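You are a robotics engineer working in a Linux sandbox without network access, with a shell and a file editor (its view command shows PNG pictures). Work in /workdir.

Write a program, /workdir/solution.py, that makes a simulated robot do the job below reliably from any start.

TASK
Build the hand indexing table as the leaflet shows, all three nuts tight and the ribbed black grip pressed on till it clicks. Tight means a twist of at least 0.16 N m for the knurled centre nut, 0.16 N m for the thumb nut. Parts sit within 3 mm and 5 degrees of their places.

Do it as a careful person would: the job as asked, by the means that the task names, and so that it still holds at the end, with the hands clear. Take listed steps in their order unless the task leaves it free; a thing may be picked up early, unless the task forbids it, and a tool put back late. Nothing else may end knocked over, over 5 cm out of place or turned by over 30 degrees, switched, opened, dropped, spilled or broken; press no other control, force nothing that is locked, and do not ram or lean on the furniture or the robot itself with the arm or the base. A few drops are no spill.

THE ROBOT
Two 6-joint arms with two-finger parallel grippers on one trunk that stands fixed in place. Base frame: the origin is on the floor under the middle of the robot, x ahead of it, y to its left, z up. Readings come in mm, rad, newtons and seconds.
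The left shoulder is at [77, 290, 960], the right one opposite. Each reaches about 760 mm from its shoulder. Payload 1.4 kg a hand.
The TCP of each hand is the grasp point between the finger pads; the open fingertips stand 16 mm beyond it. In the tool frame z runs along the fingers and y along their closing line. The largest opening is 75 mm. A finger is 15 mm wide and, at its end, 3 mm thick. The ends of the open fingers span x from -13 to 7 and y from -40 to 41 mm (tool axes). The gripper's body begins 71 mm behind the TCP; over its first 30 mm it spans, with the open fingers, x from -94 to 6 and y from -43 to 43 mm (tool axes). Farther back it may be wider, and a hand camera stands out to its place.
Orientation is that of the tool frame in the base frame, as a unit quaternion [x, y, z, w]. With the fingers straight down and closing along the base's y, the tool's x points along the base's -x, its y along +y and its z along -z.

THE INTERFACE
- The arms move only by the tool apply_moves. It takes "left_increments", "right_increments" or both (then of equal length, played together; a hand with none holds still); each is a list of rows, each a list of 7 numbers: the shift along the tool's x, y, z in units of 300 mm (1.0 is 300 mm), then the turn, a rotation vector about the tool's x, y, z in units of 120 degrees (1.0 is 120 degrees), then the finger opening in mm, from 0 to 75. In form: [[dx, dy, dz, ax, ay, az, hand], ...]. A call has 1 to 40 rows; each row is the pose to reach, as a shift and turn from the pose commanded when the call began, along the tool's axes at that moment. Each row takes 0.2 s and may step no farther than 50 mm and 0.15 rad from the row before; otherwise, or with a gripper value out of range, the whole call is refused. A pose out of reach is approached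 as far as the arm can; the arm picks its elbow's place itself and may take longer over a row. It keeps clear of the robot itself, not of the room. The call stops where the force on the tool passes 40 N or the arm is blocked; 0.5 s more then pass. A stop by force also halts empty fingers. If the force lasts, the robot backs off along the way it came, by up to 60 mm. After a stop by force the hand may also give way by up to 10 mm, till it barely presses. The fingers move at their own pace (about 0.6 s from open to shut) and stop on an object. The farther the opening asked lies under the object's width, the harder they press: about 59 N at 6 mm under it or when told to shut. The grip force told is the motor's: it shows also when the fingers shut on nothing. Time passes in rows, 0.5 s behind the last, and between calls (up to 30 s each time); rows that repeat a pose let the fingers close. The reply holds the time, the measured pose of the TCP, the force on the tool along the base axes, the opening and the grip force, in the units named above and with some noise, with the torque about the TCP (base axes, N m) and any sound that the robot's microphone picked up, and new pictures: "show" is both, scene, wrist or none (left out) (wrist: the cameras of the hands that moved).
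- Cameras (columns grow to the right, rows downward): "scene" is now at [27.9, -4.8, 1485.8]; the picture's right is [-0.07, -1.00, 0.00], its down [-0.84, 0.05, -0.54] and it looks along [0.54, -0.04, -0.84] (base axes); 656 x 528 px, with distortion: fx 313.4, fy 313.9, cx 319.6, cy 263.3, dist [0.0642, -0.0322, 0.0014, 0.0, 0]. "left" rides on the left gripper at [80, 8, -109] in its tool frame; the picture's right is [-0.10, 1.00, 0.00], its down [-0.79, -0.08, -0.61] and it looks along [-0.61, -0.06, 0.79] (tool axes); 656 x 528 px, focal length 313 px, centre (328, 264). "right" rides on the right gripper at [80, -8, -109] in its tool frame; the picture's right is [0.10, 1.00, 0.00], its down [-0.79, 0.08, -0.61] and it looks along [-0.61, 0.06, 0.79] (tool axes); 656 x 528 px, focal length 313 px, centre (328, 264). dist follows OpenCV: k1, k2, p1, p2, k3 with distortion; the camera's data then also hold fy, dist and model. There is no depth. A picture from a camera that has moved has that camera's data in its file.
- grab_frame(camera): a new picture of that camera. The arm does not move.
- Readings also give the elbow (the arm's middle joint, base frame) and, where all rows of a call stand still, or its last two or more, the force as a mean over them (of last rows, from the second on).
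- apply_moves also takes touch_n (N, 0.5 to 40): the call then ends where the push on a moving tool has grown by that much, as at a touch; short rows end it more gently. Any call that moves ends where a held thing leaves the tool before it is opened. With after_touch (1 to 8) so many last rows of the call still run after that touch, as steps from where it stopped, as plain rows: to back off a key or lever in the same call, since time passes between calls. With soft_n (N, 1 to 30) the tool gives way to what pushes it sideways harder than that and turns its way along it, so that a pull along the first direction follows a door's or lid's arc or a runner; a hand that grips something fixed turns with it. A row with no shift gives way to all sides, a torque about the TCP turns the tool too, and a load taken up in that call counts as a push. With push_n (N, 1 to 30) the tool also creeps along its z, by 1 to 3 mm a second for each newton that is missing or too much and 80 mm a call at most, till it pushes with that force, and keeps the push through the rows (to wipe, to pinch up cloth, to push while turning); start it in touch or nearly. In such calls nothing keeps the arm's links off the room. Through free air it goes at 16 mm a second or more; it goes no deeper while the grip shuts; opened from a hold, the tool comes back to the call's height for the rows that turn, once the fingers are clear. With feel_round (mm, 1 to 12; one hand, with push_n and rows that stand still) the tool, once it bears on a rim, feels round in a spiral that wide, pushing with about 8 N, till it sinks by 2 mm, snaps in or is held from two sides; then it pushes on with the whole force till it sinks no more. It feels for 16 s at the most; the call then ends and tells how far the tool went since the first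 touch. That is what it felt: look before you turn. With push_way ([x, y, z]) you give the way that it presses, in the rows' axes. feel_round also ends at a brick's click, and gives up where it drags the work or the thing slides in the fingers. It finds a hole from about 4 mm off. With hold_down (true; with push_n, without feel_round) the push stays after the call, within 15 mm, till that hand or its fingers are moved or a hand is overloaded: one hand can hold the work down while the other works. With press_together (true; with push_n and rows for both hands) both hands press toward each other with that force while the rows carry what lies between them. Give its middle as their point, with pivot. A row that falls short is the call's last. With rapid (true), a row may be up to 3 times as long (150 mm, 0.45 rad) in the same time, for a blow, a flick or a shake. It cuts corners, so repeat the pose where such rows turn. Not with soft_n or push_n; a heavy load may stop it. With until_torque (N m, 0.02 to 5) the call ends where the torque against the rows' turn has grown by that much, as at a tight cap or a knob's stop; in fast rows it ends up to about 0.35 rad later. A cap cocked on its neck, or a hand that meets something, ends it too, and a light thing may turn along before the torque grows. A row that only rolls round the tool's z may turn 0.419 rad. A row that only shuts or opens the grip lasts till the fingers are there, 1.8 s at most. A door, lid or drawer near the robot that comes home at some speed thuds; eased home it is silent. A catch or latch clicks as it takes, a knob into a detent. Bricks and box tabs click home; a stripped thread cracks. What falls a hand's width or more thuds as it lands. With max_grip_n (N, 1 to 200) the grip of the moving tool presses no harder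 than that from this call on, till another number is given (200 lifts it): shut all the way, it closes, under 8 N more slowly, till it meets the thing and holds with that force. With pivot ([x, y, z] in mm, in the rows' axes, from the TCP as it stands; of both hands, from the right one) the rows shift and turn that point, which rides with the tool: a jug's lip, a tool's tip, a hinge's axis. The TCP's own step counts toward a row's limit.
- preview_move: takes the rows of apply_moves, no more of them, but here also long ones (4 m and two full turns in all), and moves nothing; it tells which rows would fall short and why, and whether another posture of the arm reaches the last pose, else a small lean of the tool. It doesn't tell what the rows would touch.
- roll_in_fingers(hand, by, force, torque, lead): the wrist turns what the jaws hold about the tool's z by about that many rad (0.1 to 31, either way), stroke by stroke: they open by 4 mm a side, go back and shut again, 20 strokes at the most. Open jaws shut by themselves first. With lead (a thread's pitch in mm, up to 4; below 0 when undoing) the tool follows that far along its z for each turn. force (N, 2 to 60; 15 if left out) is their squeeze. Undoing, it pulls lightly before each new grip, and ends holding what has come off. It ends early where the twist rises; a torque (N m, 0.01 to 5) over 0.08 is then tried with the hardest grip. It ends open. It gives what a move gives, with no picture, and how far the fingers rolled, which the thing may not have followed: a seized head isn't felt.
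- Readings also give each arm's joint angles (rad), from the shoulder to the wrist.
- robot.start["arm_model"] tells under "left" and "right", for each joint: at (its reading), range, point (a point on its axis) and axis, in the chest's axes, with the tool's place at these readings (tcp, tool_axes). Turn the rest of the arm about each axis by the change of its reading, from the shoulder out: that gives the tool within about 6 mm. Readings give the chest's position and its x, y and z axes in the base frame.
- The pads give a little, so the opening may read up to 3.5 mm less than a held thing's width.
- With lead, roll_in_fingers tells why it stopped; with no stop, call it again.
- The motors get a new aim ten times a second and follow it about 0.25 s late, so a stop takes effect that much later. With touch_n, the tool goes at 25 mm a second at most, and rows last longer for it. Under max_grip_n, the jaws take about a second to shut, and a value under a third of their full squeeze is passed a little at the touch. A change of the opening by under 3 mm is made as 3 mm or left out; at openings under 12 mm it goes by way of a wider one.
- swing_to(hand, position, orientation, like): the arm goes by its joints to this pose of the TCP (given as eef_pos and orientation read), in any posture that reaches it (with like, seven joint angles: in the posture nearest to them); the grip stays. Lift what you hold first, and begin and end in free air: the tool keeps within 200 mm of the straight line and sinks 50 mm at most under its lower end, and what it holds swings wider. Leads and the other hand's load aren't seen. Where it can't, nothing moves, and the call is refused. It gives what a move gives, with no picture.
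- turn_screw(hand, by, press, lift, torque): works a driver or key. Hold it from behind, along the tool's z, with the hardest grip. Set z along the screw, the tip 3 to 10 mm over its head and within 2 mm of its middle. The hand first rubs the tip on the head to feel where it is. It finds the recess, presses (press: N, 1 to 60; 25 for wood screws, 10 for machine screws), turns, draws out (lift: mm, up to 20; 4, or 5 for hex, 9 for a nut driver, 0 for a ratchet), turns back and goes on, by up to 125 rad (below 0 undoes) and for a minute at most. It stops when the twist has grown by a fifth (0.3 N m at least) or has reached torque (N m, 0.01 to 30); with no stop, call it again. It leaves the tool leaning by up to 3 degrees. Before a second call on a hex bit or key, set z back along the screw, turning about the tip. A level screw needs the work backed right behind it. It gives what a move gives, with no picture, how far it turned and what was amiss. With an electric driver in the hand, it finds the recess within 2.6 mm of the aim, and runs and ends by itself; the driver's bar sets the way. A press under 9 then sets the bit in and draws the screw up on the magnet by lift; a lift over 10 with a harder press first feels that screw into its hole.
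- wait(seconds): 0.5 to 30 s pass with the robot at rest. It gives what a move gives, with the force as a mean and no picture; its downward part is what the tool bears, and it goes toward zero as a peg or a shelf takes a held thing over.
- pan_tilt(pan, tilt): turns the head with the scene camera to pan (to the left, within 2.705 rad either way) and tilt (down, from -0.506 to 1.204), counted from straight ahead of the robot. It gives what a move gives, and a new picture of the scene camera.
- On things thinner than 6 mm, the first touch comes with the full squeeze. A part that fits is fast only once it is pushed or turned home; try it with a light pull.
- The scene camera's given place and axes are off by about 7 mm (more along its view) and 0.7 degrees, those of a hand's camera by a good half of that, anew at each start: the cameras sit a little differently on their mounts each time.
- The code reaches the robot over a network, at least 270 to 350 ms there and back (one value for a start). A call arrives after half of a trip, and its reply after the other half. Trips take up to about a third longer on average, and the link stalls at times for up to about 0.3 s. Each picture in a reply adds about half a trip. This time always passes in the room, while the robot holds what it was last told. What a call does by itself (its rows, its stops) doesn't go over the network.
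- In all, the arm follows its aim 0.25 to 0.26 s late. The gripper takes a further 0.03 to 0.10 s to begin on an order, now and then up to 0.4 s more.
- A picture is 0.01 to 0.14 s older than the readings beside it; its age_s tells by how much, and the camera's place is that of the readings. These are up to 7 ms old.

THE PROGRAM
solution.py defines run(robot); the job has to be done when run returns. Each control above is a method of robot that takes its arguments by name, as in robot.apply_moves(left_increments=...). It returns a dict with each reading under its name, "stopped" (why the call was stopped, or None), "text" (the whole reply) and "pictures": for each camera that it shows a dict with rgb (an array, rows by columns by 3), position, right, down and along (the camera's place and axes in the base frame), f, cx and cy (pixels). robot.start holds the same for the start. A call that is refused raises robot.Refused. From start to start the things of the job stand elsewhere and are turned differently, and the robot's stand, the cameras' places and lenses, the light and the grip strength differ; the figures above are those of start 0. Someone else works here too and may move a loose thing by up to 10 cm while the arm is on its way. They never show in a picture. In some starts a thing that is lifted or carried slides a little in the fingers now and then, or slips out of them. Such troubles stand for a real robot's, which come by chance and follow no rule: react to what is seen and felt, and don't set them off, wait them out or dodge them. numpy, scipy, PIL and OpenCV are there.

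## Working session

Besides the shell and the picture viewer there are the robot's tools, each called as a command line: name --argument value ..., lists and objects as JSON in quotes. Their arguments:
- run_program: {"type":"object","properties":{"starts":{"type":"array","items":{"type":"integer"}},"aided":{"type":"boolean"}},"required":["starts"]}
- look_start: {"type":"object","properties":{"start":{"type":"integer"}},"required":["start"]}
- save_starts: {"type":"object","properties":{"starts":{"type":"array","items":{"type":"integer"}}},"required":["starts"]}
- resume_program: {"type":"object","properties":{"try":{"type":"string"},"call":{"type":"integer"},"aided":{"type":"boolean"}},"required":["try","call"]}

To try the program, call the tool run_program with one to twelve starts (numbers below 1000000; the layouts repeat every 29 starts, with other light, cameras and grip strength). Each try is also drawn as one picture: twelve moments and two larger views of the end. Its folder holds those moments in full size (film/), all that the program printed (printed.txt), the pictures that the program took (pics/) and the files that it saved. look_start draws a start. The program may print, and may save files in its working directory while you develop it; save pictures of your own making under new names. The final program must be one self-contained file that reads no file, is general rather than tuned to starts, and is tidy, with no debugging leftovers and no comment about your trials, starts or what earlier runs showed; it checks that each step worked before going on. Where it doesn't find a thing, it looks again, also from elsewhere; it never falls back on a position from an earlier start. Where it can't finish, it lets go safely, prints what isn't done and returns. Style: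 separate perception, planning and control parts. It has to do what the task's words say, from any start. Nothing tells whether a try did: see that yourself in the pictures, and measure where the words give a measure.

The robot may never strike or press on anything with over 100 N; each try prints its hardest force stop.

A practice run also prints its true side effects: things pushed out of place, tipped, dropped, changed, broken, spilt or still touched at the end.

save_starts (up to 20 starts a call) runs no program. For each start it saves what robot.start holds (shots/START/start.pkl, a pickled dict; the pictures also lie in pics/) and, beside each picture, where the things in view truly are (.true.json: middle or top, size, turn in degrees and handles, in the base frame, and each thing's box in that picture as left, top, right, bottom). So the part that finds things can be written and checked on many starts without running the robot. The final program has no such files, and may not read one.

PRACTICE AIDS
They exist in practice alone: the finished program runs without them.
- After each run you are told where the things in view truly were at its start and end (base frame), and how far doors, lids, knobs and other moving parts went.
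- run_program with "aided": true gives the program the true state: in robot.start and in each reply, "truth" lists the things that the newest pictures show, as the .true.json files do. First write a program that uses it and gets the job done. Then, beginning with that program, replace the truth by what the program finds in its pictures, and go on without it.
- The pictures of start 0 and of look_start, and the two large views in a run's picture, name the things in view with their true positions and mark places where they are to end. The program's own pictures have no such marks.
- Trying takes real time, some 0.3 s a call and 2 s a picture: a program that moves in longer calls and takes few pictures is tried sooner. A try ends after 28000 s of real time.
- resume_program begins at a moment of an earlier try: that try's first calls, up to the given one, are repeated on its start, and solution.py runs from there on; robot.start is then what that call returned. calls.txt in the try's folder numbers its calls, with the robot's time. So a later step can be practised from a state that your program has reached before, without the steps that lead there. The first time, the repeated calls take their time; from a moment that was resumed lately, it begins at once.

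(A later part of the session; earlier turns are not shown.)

View /workdir/pics/m0.png

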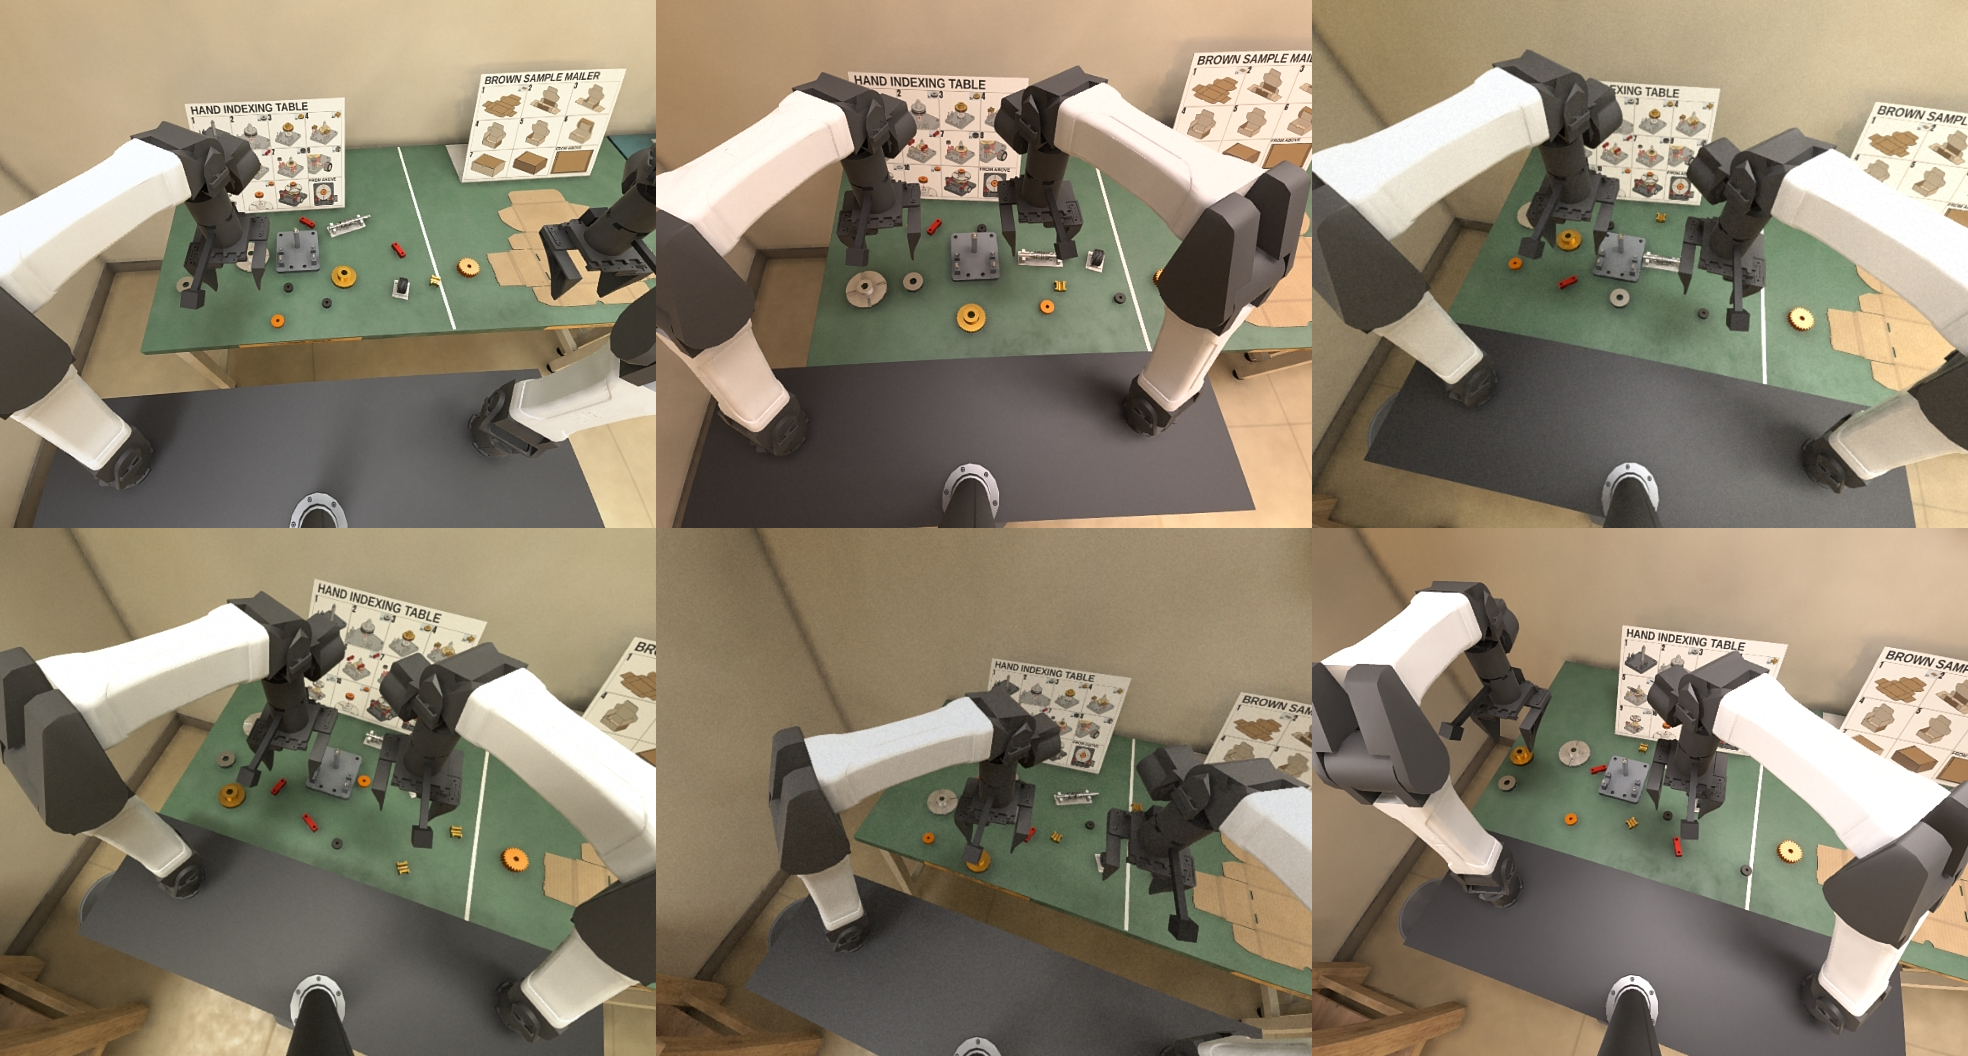

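View /workdir/pics/m6.png

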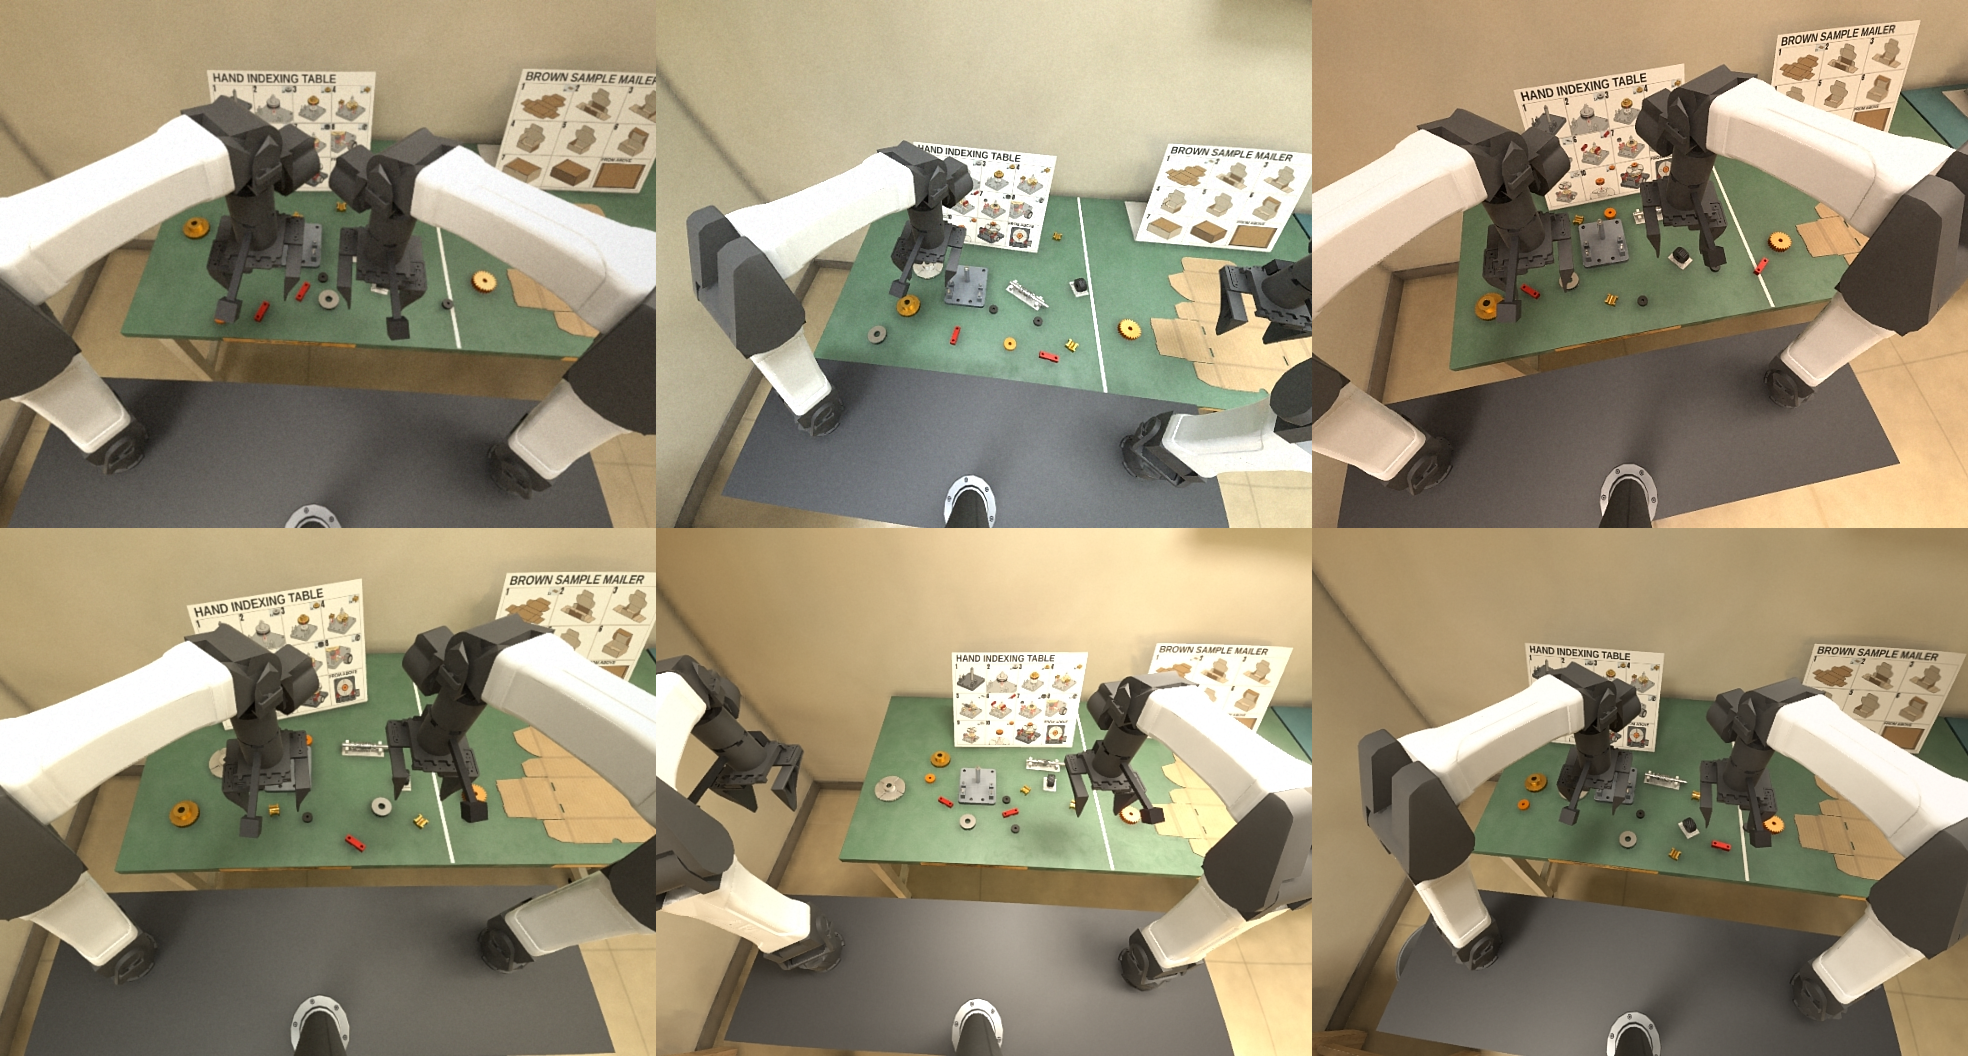

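```bash
cd /workdir; cat shots/17/pics/000_*.true.json | python3 -c "
import sys,re
s=sys.stdin.read()
for m in re.findall(r'\{\"name\": \"(?:hand table|knob holder|worm holder|index)[^}]*\}',s): print(m)
"; cat shots/*/pics/*.true.json | grep -o '"name": "[^"]*"' | sort | uniq -c
cat > solution.py <<'E'
import numpy as np, pickle
from scipy.spatial.transform import Rotation as Rot
DOWN=np.diag([-1.,1,-1])
def ori(yaw=0,pitch=0):
    return Rot.from_euler('z',yaw,degrees=True).as_matrix()@Rot.from_euler('y',-pitch,degrees=True).as_matrix()@DOWN
class Arm:
    def __init__(s,robot,side):
        s.r=robot;s.side=side
        s.p=np.array(robot.start[side+'_eef_pos']);s.R=Rot.from_quat(robot.start[side+'_orientation']).as_matrix();s.w=75
    def go(s,p,R,w=None,show='wrist',**kw):
        w=s.w if w is None else w
        d=s.R.T@(np.array(p)-s.p);rv=Rot.from_matrix(s.R.T@R).as_rotvec()
        n=int(max(1,np.ceil(np.linalg.norm(d)/30),np.ceil(np.linalg.norm(rv)/0.12)))
        rows=[list(d*k/n/300)+list(rv*k/n/np.radians(120))+[w] for k in range(1,n+1)]
        rows+= [rows[-1]]*2
        rep=s.r.apply_moves(**{s.side+'_increments':rows},show=show,**kw)
        s.p=np.array(p,float);s.R=R;s.w=w
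        print('cmd',p);print(rep['text'])
        return rep
def run(robot):
    print([k for k in dir(robot) if not k.startswith('_')])
    L=Arm(robot,'left');R=Arm(robot,'right')
    R.go([280,-450,1000],ori(0),show='none')
    for y in (200,110,20):
        for z in (1000,920,850):
            L.go([570,y,z],ori(0,50))
    L.go([450,110,950],ori(0,50))
    L.go([300,420,1000],ori(0,0),show='both')
    print(robot.preview_move(left_increments=[[0.1,0,0,0,0,0,75],[-2.0,0,0,0,0,0,75]]))
E
```

```text
{"name": "worm holder", "centre": [508.0, -143.0, 751.0], "size": [112.0, 40.0, 22.0], "yaw": -108.0, "tilt": 0, "foot_top_z": [740.0, 762.0], "box": [145, 254, 216, 280]}
{"name": "knob holder", "centre": [540.0, -264.0, 744.0], "size": [40.0, 52.0, 8.0], "yaw": -93.0, "tilt": 0, "foot_top_z": [740.0, 748.0], "box": [108, 277, 145, 300]}
{"name": "hand table leaflet", "centre": [667.0, 112.0, 873.0], "size": [420.0, 193.0, 265.0], "yaw": -92.0, "tilt": 0, "foot_top_z": [740.0, 1005.0], "box": [253, 272, 518, 486]}
{"name": "worm holder", "centre": [508.0, -143.0, 751.0], "size": [112.0, 40.0, 22.0], "yaw": -108.0, "tilt": 0, "foot_top_z": [740.0, 762.0], "box": [273, 243, 350, 289]}
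{"name": "knob holder", "centre": [540.0, -264.0, 744.0], "size": [40.0, 52.0, 8.0], "yaw": -93.0, "tilt": 0, "foot_top_z": [740.0, 748.0], "box": [238, 265, 245, 291]}
{"name": "hand table leaflet", "centre": [667.0, 112.0, 873.0], "size": [420.0, 193.0, 265.0], "yaw": -92.0, "tilt": 0, "foot_top_z": [740.0, 1005.0], "box": [327, 293, 644, 528]}
{"name": "worm holder", "centre": [508.0, -143.0, 751.0], "size": [112.0, 40.0, 22.0], "yaw": -108.0, "tilt": 0, "foot_top_z": [740.0, 762.0], "box": [366, 219, 409, 245]}
{"name": "knob holder", "centre": [540.0, -264.0, 744.0], "size": [40.0, 52.0, 8.0], "yaw": -93.0, "tilt": 0, "foot_top_z": [740.0, 748.0]}
{"name": "hand table leaflet", "centre": [667.0, 112.0, 873.0], "size": [420.0, 193.0, 265.0], "yaw": -92.0, "tilt": 0, "foot_top_z": [740.0, 1005.0], "box": [252, 84, 391, 215]}
      3 "name": "brown sample mailer front wall"
     18 "name": "brown sample mailer left front ear"
     54 "name": "brown sample mailer left inner wall"
      3 "name": "brown sample mailer left outer wall"
     21 "name": "brown sample mailer left wall top"
    174 "name": "half shell"
      6 "name": "hand table leaflet"
     69 "name": "knob holder"
     87 "name": "knurled centre nut"
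     87 "name": "ribbed hand grip"
    174 "name": "saddle clamp"
     84 "name": "sample gear"
     87 "name": "slotted face plate"
     87 "name": "thrust bearing"
    174 "name": "thumb nut"
     63 "name": "worm holder"
     87 "name": "worm shaft"
     87 "name": "worm wheel"
```

run_program --starts '[17]' --aided true

```text
start 17: the program ran to its end; ended at 31 s after 13 calls; force stops 0; side effects: none; picture: runs/003_start17/film.png
truly, at the start (base frame, mm): thrust bearing middle [449.0, 108.0, 748.0], turned 26.0 degrees; worm wheel middle [307.0, 206.0, 755.0], turned -14.0 degrees; slotted face plate middle [436.0, 309.0, 753.0], turned -122.0 degrees; worm shaft middle [505.0, -152.0, 760.0], turned -15.0 degrees; half shell middle [428.0, -123.0, 748.0], turned -119.0 degrees; saddle clamp middle [306.0, -306.0, 748.0], turned 19.0 degrees; half shell middle [225.0, 30.0, 748.0], turned -153.0 degrees; saddle clamp middle [439.0, -290.0, 748.0], turned -49.0 degrees; thumb nut middle [299.0, 23.0, 747.0], turned -62.0 degrees; thumb nut middle [240.0, -60.0, 747.0], turned -111.0 degrees; knurled centre nut middle [365.0, 98.0, 747.0], turned 123.0 degrees; ribbed hand grip middle [541.0, -263.0, 764.0], turned -93.0 degrees; worm holder middle [508.0, -143.0, 751.0], turned -108.0 degrees; knob holder middle [540.0, -264.0, 744.0], turned -93.0 degrees; sample gear middle [355.0, -438.0, 749.0], turned -90.0 degrees; hand table leaflet middle [667.0, 112.0, 873.0], turned -92.0 degrees
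truly, at the end (base frame, mm): thrust bearing middle [449.0, 108.0, 748.0], turned 26.0 degrees; worm wheel middle [307.0, 206.0, 755.0], turned -14.0 degrees; slotted face plate middle [436.0, 309.0, 753.0], turned -122.0 degrees; worm shaft middle [505.0, -152.0, 760.0], turned -15.0 degrees; half shell middle [428.0, -123.0, 748.0], turned -119.0 degrees; saddle clamp middle [306.0, -306.0, 748.0], turned 19.0 degrees; half shell middle [225.0, 30.0, 748.0], turned -153.0 degrees; saddle clamp middle [439.0, -290.0, 748.0], turned -49.0 degrees; thumb nut middle [299.0, 23.0, 747.0], turned -62.0 degrees; thumb nut middle [240.0, -60.0, 747.0], turned -111.0 degrees; knurled centre nut middle [365.0, 98.0, 747.0], turned 123.0 degrees; ribbed hand grip middle [541.0, -263.0, 764.0], turned -93.0 degrees; sample gear middle [355.0, -438.0, 749.0], turned -90.0 degrees; brown sample mailer left inner wall middle [350.0, -537.0, 741.0], turned to 0.0 degrees (shut 90.0, open 0.0); brown sample mailer left wall top middle [350.0, -570.0, 741.0], turned to 0.0 degrees (shut 90.0, open 0.0); brown sample mailer left front ear middle [264.0, -613.0, 741.0], turned to -0.0 degrees (shut 90.0, open 0.0)
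truly, parts that move: brown sample mailer left inner wall turns from 90 (shut) to 0 (open) degrees: 0 at the start, 0 to 0 on the way, 0 at the end; brown sample mailer left wall top turns from 90 (shut) to 0 (open) degrees: 0 at the start, 0 to 0 on the way, 0 at the end; brown sample mailer left outer wall turns from 90 (shut) to 0 (open) degrees: -0 at the start, -0 to -0 on the way, -0 at the end; brown sample mailer left front ear turns from 90 (shut) to 0 (open) degrees: -0 at the start, -0 to -0 on the way, -0 at the end
[449.0, 108.0, 748.0], 'size': [46.0, 46.0, 17.0], 'yaw': 26.0, 'tilt': 0, 'foot_top_z': [740.0, 757.0]}, {'name': 'worm wheel', 'centre': [307.0, 206.0, 755.0], 'size': [65.0, 65.0, 30.0], 'yaw': -14.0, 'tilt': 0, 'foot_top_z': [740.0, 770.0]}, {'name': 'slotted face plate', 'centre': [436.0, 309.0, 753.0], 'size': [94.0, 94.0, 26.0], 'yaw': -122.0, 'tilt': 0, 'foot_top_z': [740.0, 766.0]}, {'name': 'worm shaft', 'centre': [505.0, -152.0, 760.0], 'size': [20.0, 20.0, 132.0], 'yaw': -15.0, 'tilt': 90, 'foot_top_z': [750.0, 770.0]}, {'name': 'half shell', 'centre': [428.0, -123.0, 748.0], 'size': [23.0, 26.0, 16.0], 'yaw': -119.0, 'tilt': 0, 'foot_top_z': [740.0, 756.0]}, {'name': 'saddle clamp', 'centre': [306.0, -306.0, 748.0], 'size': [14.0, 48.0, 16.0], 'yaw': 19.0, 'tilt': 0, 'foot_top_z': [740.0, 756.0]}, {'name': 'half shell', 'centre': [225.0, 30.0, 748.0], 'size': [23.0, 26.0, 16.0], 'yaw': -153.0, 'tilt': 0, 'foot_top_z': [740.0, 756.0]}, {'name': 'saddle clamp', 'centre': [439.0, -290.0, 748.0], 'size': [14.0, 48.0, 16.0], 'yaw': -49.0, 'tilt': 0, 'foot_top_z': [740.0, 756.0]}, {'name': 'thumb nut', 'centre': [299.0, 23.0, 747.0], 'size': [24.0, 24.0, 14.0], 'yaw': -62.0, 'tilt': 0, 'foot_top_z': [740.0, 754.0]}, {'name': 'thumb nut',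 'centre': [240.0, -60.0, 747.0], 'size': [24.0, 24.0, 14.0], 'yaw': -111.0, 'tilt': 0, 'foot_top_z': [740.0, 754.0]}, {'name': 'knurled centre nut', 'centre': [365.0, 98.0, 747.0], 'size': [31.0, 31.0, 14.0], 'yaw': 123.0, 'tilt': 0, 'foot_top_z': [740.0, 754.0]}, {'name': 'ribbed hand grip', 'centre': [541.0, -263.0, 764.0], 'size': [40.0, 40.0, 22.0], 'yaw': -93.0, 'tilt': 87, 'foot_top_z': [743.0, 784.0]}, {'name': 'sample gear', 'centre': [355.0, -438.0, 749.0], 'size': [52.0, 52.0, 18.0], 'yaw': -90.0, 'tilt': 0, 'foot_top_z': [740.0, 758.0]}, {'name': 'brown sample mailer left inner wall', 'centre': [350.0, -537.0, 741.0], 'handles': [[350.0, -515.0, 741.0]], 'moves': 'turns', 'axis': [1.0, 0.0, 0.0], 'pivot': [350.0, -567.0, 741.0], 'now': 0.0, 'shut_open': [90.0, 0.0]}, {'name': 'brown sample mailer left wall top', 'centre': [350.0, -570.0, 741.0], 'moves': 'turns', 'axis': [1.0, 0.0, 0.0], 'pivot': [350.0, -574.0, 741.0], 'now': 0.0, 'shut_open': [90.0, 0.0]}, {'name': 'brown sample mailer left front ear', 'centre': [264.0, -613.0, 741.0], 'handles': [[268.0, -594.0, 741.0]], 'moves': 'turns', 'axis': [1.0, 0.0, 0.0], 'pivot': [262.0, -638.0, 741.0], 'now': -0.0, 'shut_open': [90.0, 0.0]}], 'pictures': {}}
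```

```bash
cd /workdir/runs/003_start17; ls . pics film; cut -c1-260 printed.txt | head -60; tail -n 12 printed.txt | cut -c1-600; cat calls.txt | cut -c1-200
```

```text
.:
calls.txt
film
film.png
pics
printed.txt
solution.py

film:
00_0s.png
01_7s.png
02_7s.png
03_13s.png
04_13s.png
05_20s.png
06_20s.png
07_27s.png
08_27s.png
09_30s.png
10_30s.png
11_31s.png

pics:
000_left.json
000_left.png
000_right.json
000_right.png
000_scene.json
000_scene.png
002_left.json
002_left.png
004_left.json
004_left.png
005_left.json
005_left.png
006_left.json
006_left.png
008_left.json
008_left.png
009_left.json
009_left.png
010_left.json
010_left.png
012_left.json
012_left.png
013_left.json
013_left.png
014_left.json
014_left.png
016_left.json
016_left.png
016_scene.json
016_scene.png
['Refused', 'start']
cmd [280, -450, 1000]
time: 3.3
left_eef_pos: [298.5, 147.4, 1025.6]
left_orientation: [0.002, 1.0, 0.005, -0.005]
left_wrist_force: [0.0, 0.1, 0.4]
left_mean force: [-0.1, -0.34, -0.08]
left_wrist_torque: [0.03, -0.04, 0.01]
left_gripper_width: 75.1
left_grasp_force: 0.2
left_joint angles: [0.497, 0.216, 0.0, 1.405, 1.534, 1.576, 0.494]
left_elbow: [126.9, 262.8, 1218.0]
right_eef_pos: [279.4, -449.8, 999.8]
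right_orientation: [-0.001, 1.0, -0.003, -0.001]
right_wrist_force: [0.0, 0.8, -0.8]
right_mean force: [-0.81, 0.17, -0.64]
right_wrist_torque: [-0.04, 0.0, -0.01]
right_gripper_width: 75.1
right_grasp_force: 0.1
right_joint angles: [-0.513, 0.119, 0.0, 1.623, 1.4, 1.578, -0.513]
right_elbow: [105.4, -325.0, 1221.9]
right joints allow a turn about the tool's z of: [2.793, -1.571]
chest position: [0.0, 0.1, 960.1]
chest axes: [[1.0, 0.0, 0.0], [0.0, 1.0, 0.0], [0.0, 0.0, 1.0]]
head pan, tilt: [0.087, 1.105]
cmd [570, 200, 1000]
time: 6.6
left_eef_pos: [567.5, 199.1, 1003.4]
left_orientation: [0.0, 0.907, 0.0, 0.422]
left_wrist_force: [-0.1, 0.2, 0.9]
left_mean force: [-0.38, 0.16, 0.4]
left_wrist_torque: [0.04, -0.01, -0.04]
left_gripper_width: 75.1
left_grasp_force: 0.1
left_joint angles: [0.241, 0.361, 0.0, 1.508, 0.417, 1.752, 0.157]
left_elbow: [169.8, 272.8, 1207.0]
right_eef_pos: [279.5, -449.9, 999.9]
right_orientation: [-0.001, 1.0, -0.003, -0.001]
right_wrist_force: [-0.4, 0.5, -0.6]
right_mean force: [-0.3, 0.5, -0.09]
right_wrist_torque: [0.05, 0.02, 0.02]
right_gripper_width: 75.1
right_grasp_force: 0.0
right_joint angles: [-0.513, 0.119, 0.0, 1.621, 1.4, 1.578, -0.513]
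right_elbow: [105.4, -325.0, 1221.9]
left joints allow a turn about the tool's z of: [2.269, -1.92]
chest position: [0.0, 0.1, 960.1]
chest axes: [[1.0, 0.0, 0.0], [0.0, 1.0, 0.0], [0.0, 0.0, 1.0]]
head pan, tilt: [0.087, 1.105]
cmd [570, 200, 920]
time: 8.6
left_eef_pos: [570.5, 199.0, 924.2]
left_orientation: [-0.001, 0.906, -0.001, 0.424]
left_wrist_force: [-0.7, 0.0, -0.1]
left_mean force: [0.13, -0.03, 0.33]
left_wrist_torque: [-0.02, 0.04, -0.01]
left_gripper_width: 75.1
left_grasp_force: 0.0
left_joint angles: [0.241, 0.429, 0.0, 1.735, 0.113, 1.754, 0.157]
left_elbow: [185.9, 269.1, 1199.9]
right_wrist_force: [0.3, 0.6, -0.1]
right_mean force: [0.08, 0.31, -0.26]
right_wrist_torque: [-0.04, 0.03, 0.01]
right_gripper_width: 75.1
right_grasp_force: 0.1
right_joint angles: [-0.513, 0.119, 0.0, 1.62, 1.4, 1.578, -0.515]
right_elbow: [105.4, -325.0, 1221.9]
left joints allow a turn about the tool's z of: [1.745, -2.618]
chest position: [0.0, 0.1, 960.1]
chest axes: [[1.0, 0.0, 0.0], [0.0, 1.0, 0.0], [0.0, 0.0, 1.0]]
head pan, tilt: [0.087, 1.105]
{'stopped': None, 'text': 'left hand would fall short: row 2 (row 2: joint 4 at its end (1 is at the shoulder); short by 498.0 mm and 0.0 rad; no clear posture reaches the last pose from here)', 'left hand would fall short': 'row 2 (row 2: joint 4 at its end (1 is at the shoulder); short by 498.0 mm and 0.0 rad; no clear posture reaches the last pose from here)', 'truth': [{'name': 'thrust bearing', 'centre': [449.0, 108.0, 748.0], 'size': [46.0, 46.0, 17.0], 'yaw': 26.0, 'tilt': 0, 'foot_top_z': [740.0, 757.0]}, {'name': 'worm wheel', 'centre': [307.0, 206.0, 755.0], 'size': [65.0, 65.0, 30.0
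1 3.3 s apply_moves
2 6.6 s apply_moves
3 8.6 s apply_moves
4 10.6 s apply_moves
5 13.2 s apply_moves
6 15.2 s apply_moves
7 17.2 s apply_moves
8 19.8 s apply_moves
9 21.8 s apply_moves
10 23.8 s apply_moves
11 26.6 s apply_moves
12 30.4 s apply_moves
13 31.1 s preview_move
```

View /workdir/runs/003_start17/film.png

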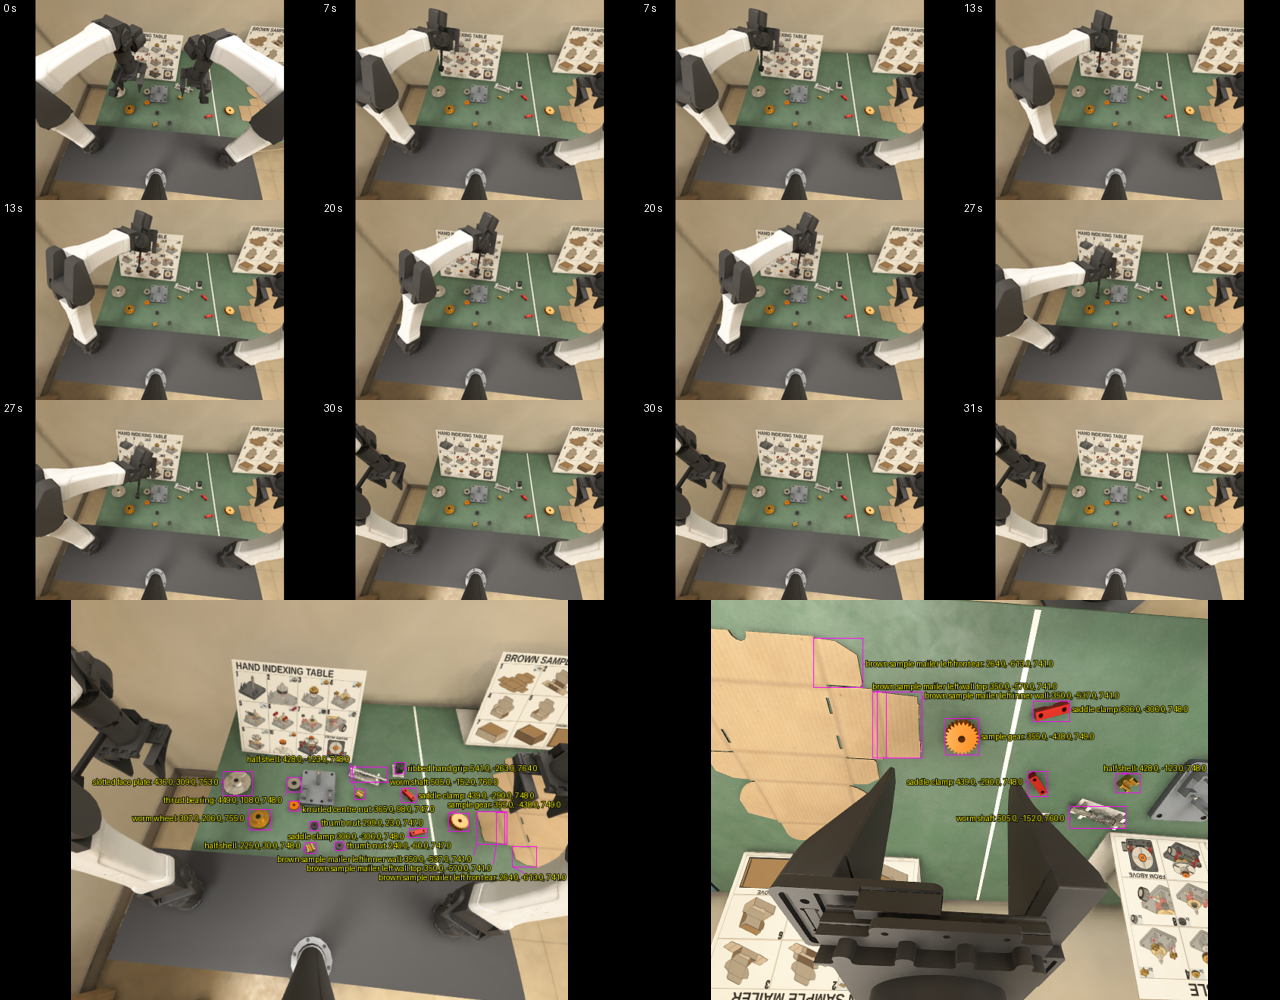

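```bash
cd /workdir; python3 -c "
import cv2, numpy as np
ims=[cv2.imread(f'runs/003_start17/pics/{i:03d}_left.png')[::-1,::-1] for i in (2,4,5,6,8,9,10,12,13)]
cv2.imwrite('pics/l.png',np.vstack([np.hstack(ims[k:k+3]) for k in (0,3,6)]))
"
```

```text
(no output)
```

View /workdir/pics/l.png

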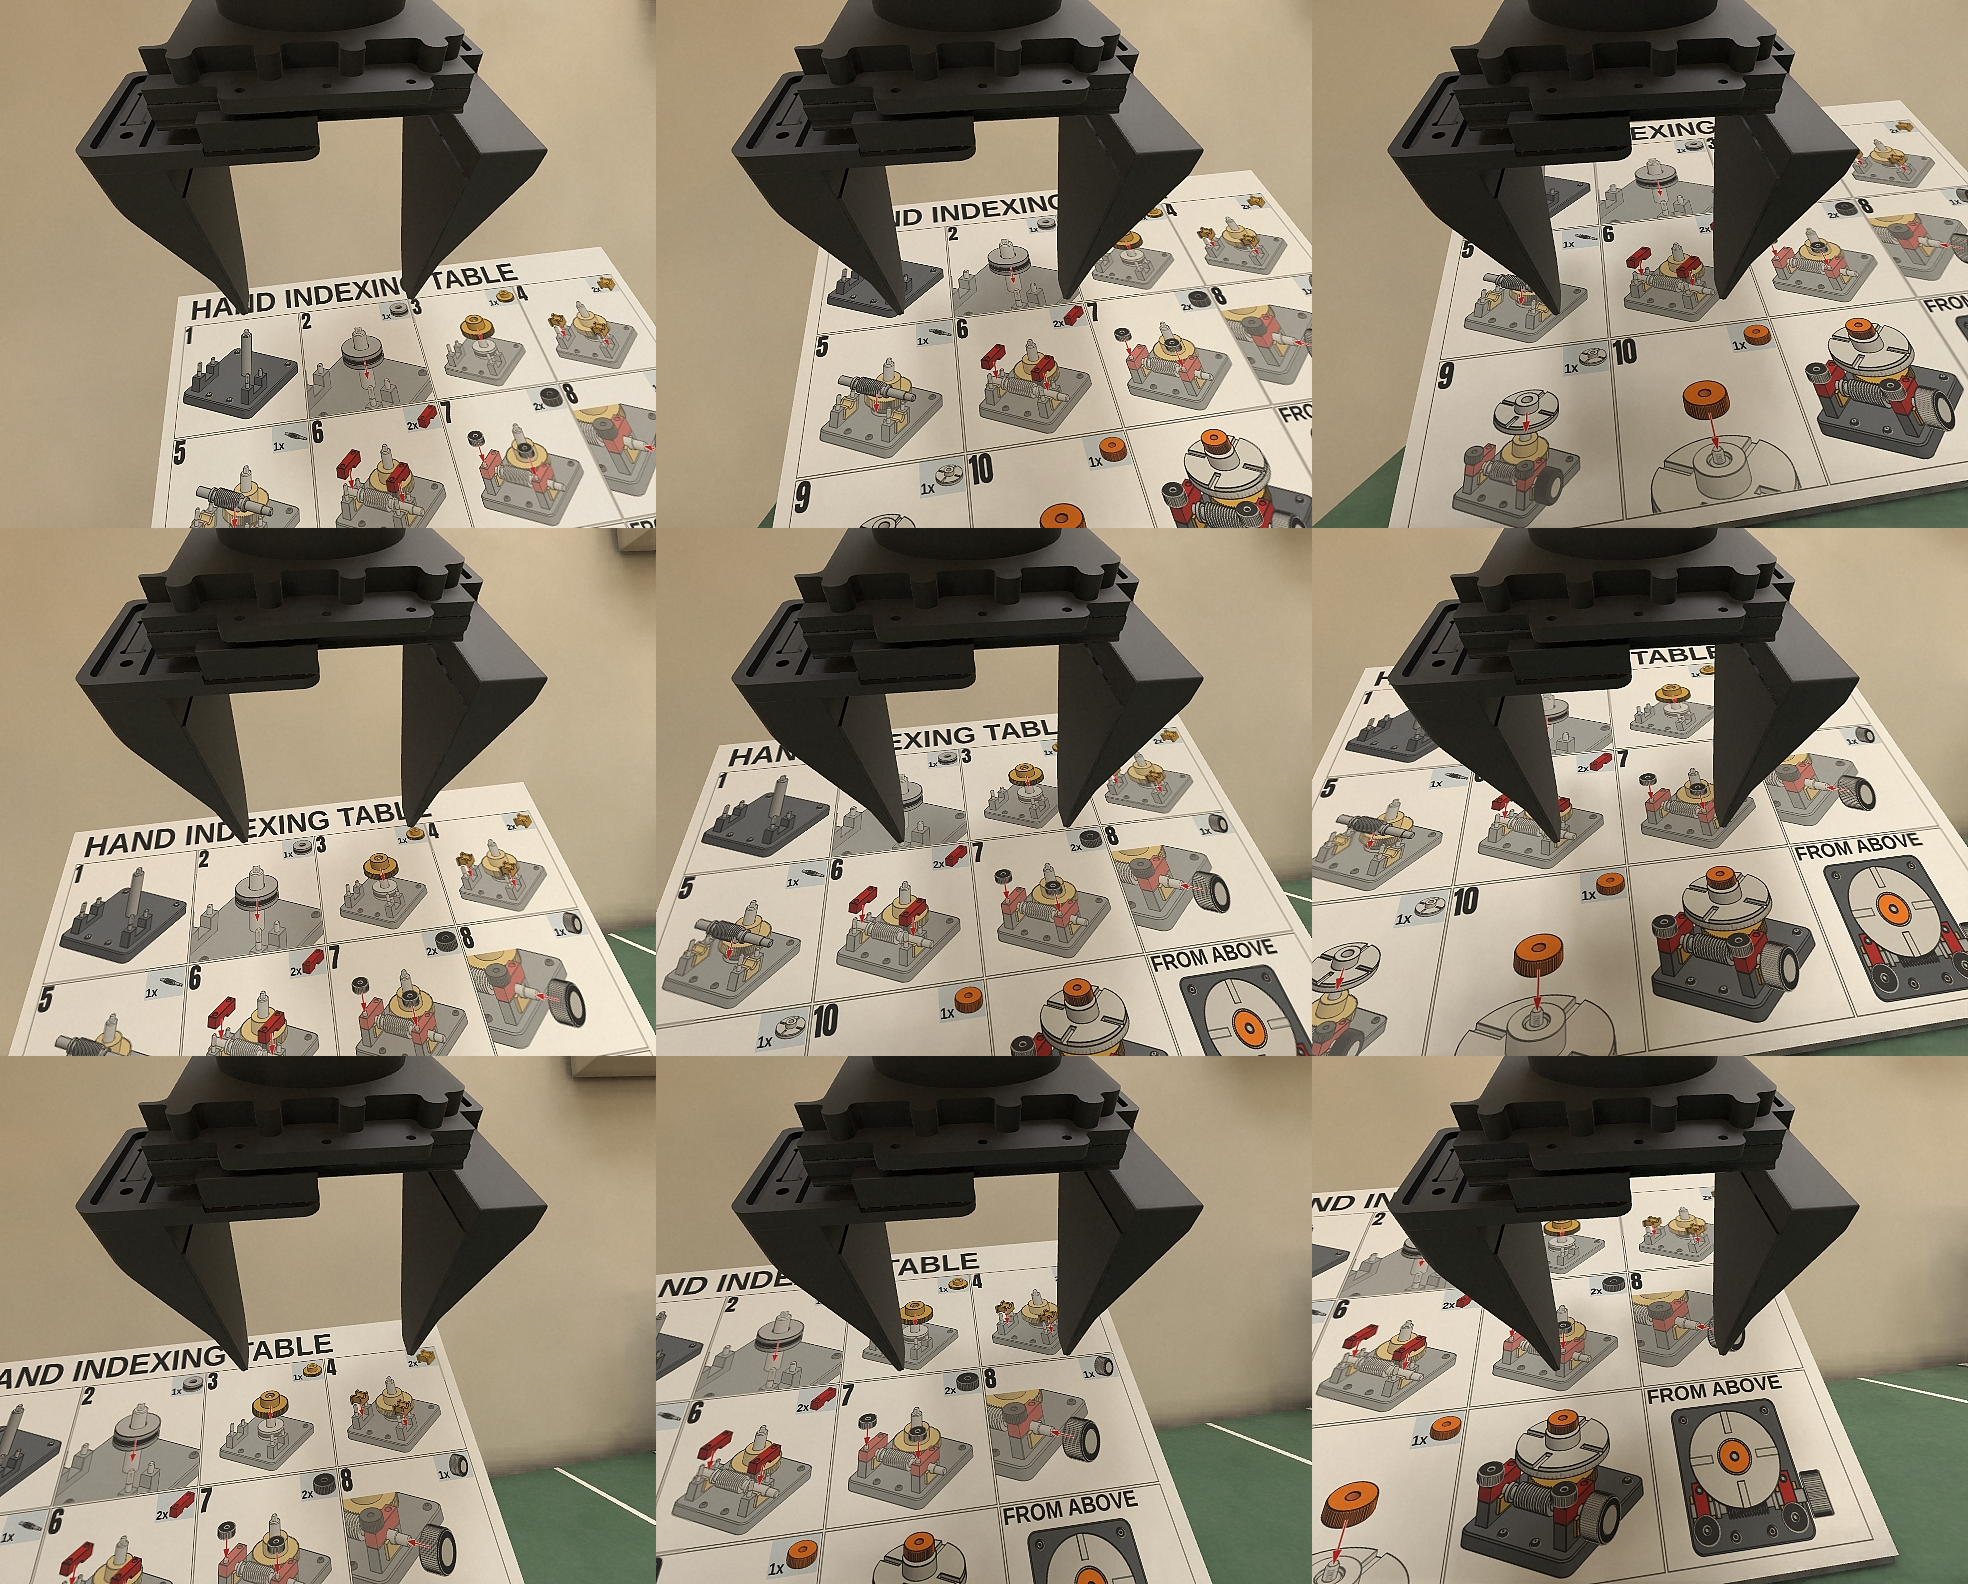

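```bash
cd /workdir; python3 -c "
import cv2, numpy as np
im=cv2.imread('pics/l.png')
B=[(50,850,160),(320,830,130),(440,810,130),(655,880,170),(820,860,160),(1560,370,160),(1640,850,190),(1800,840,170),(1460,1390,190),(1660,1390,190),(1000,1380,130),(1430,370,160)]
c=[cv2.resize(im[y:y+s,x:x+s],(480,480),interpolation=cv2.INTER_CUBIC) for x,y,s in B]
cv2.imwrite('pics/l2.png',np.vstack([np.hstack(c[k:k+4]) for k in (0,4,8)]))
"
```

```text
(no output)
```

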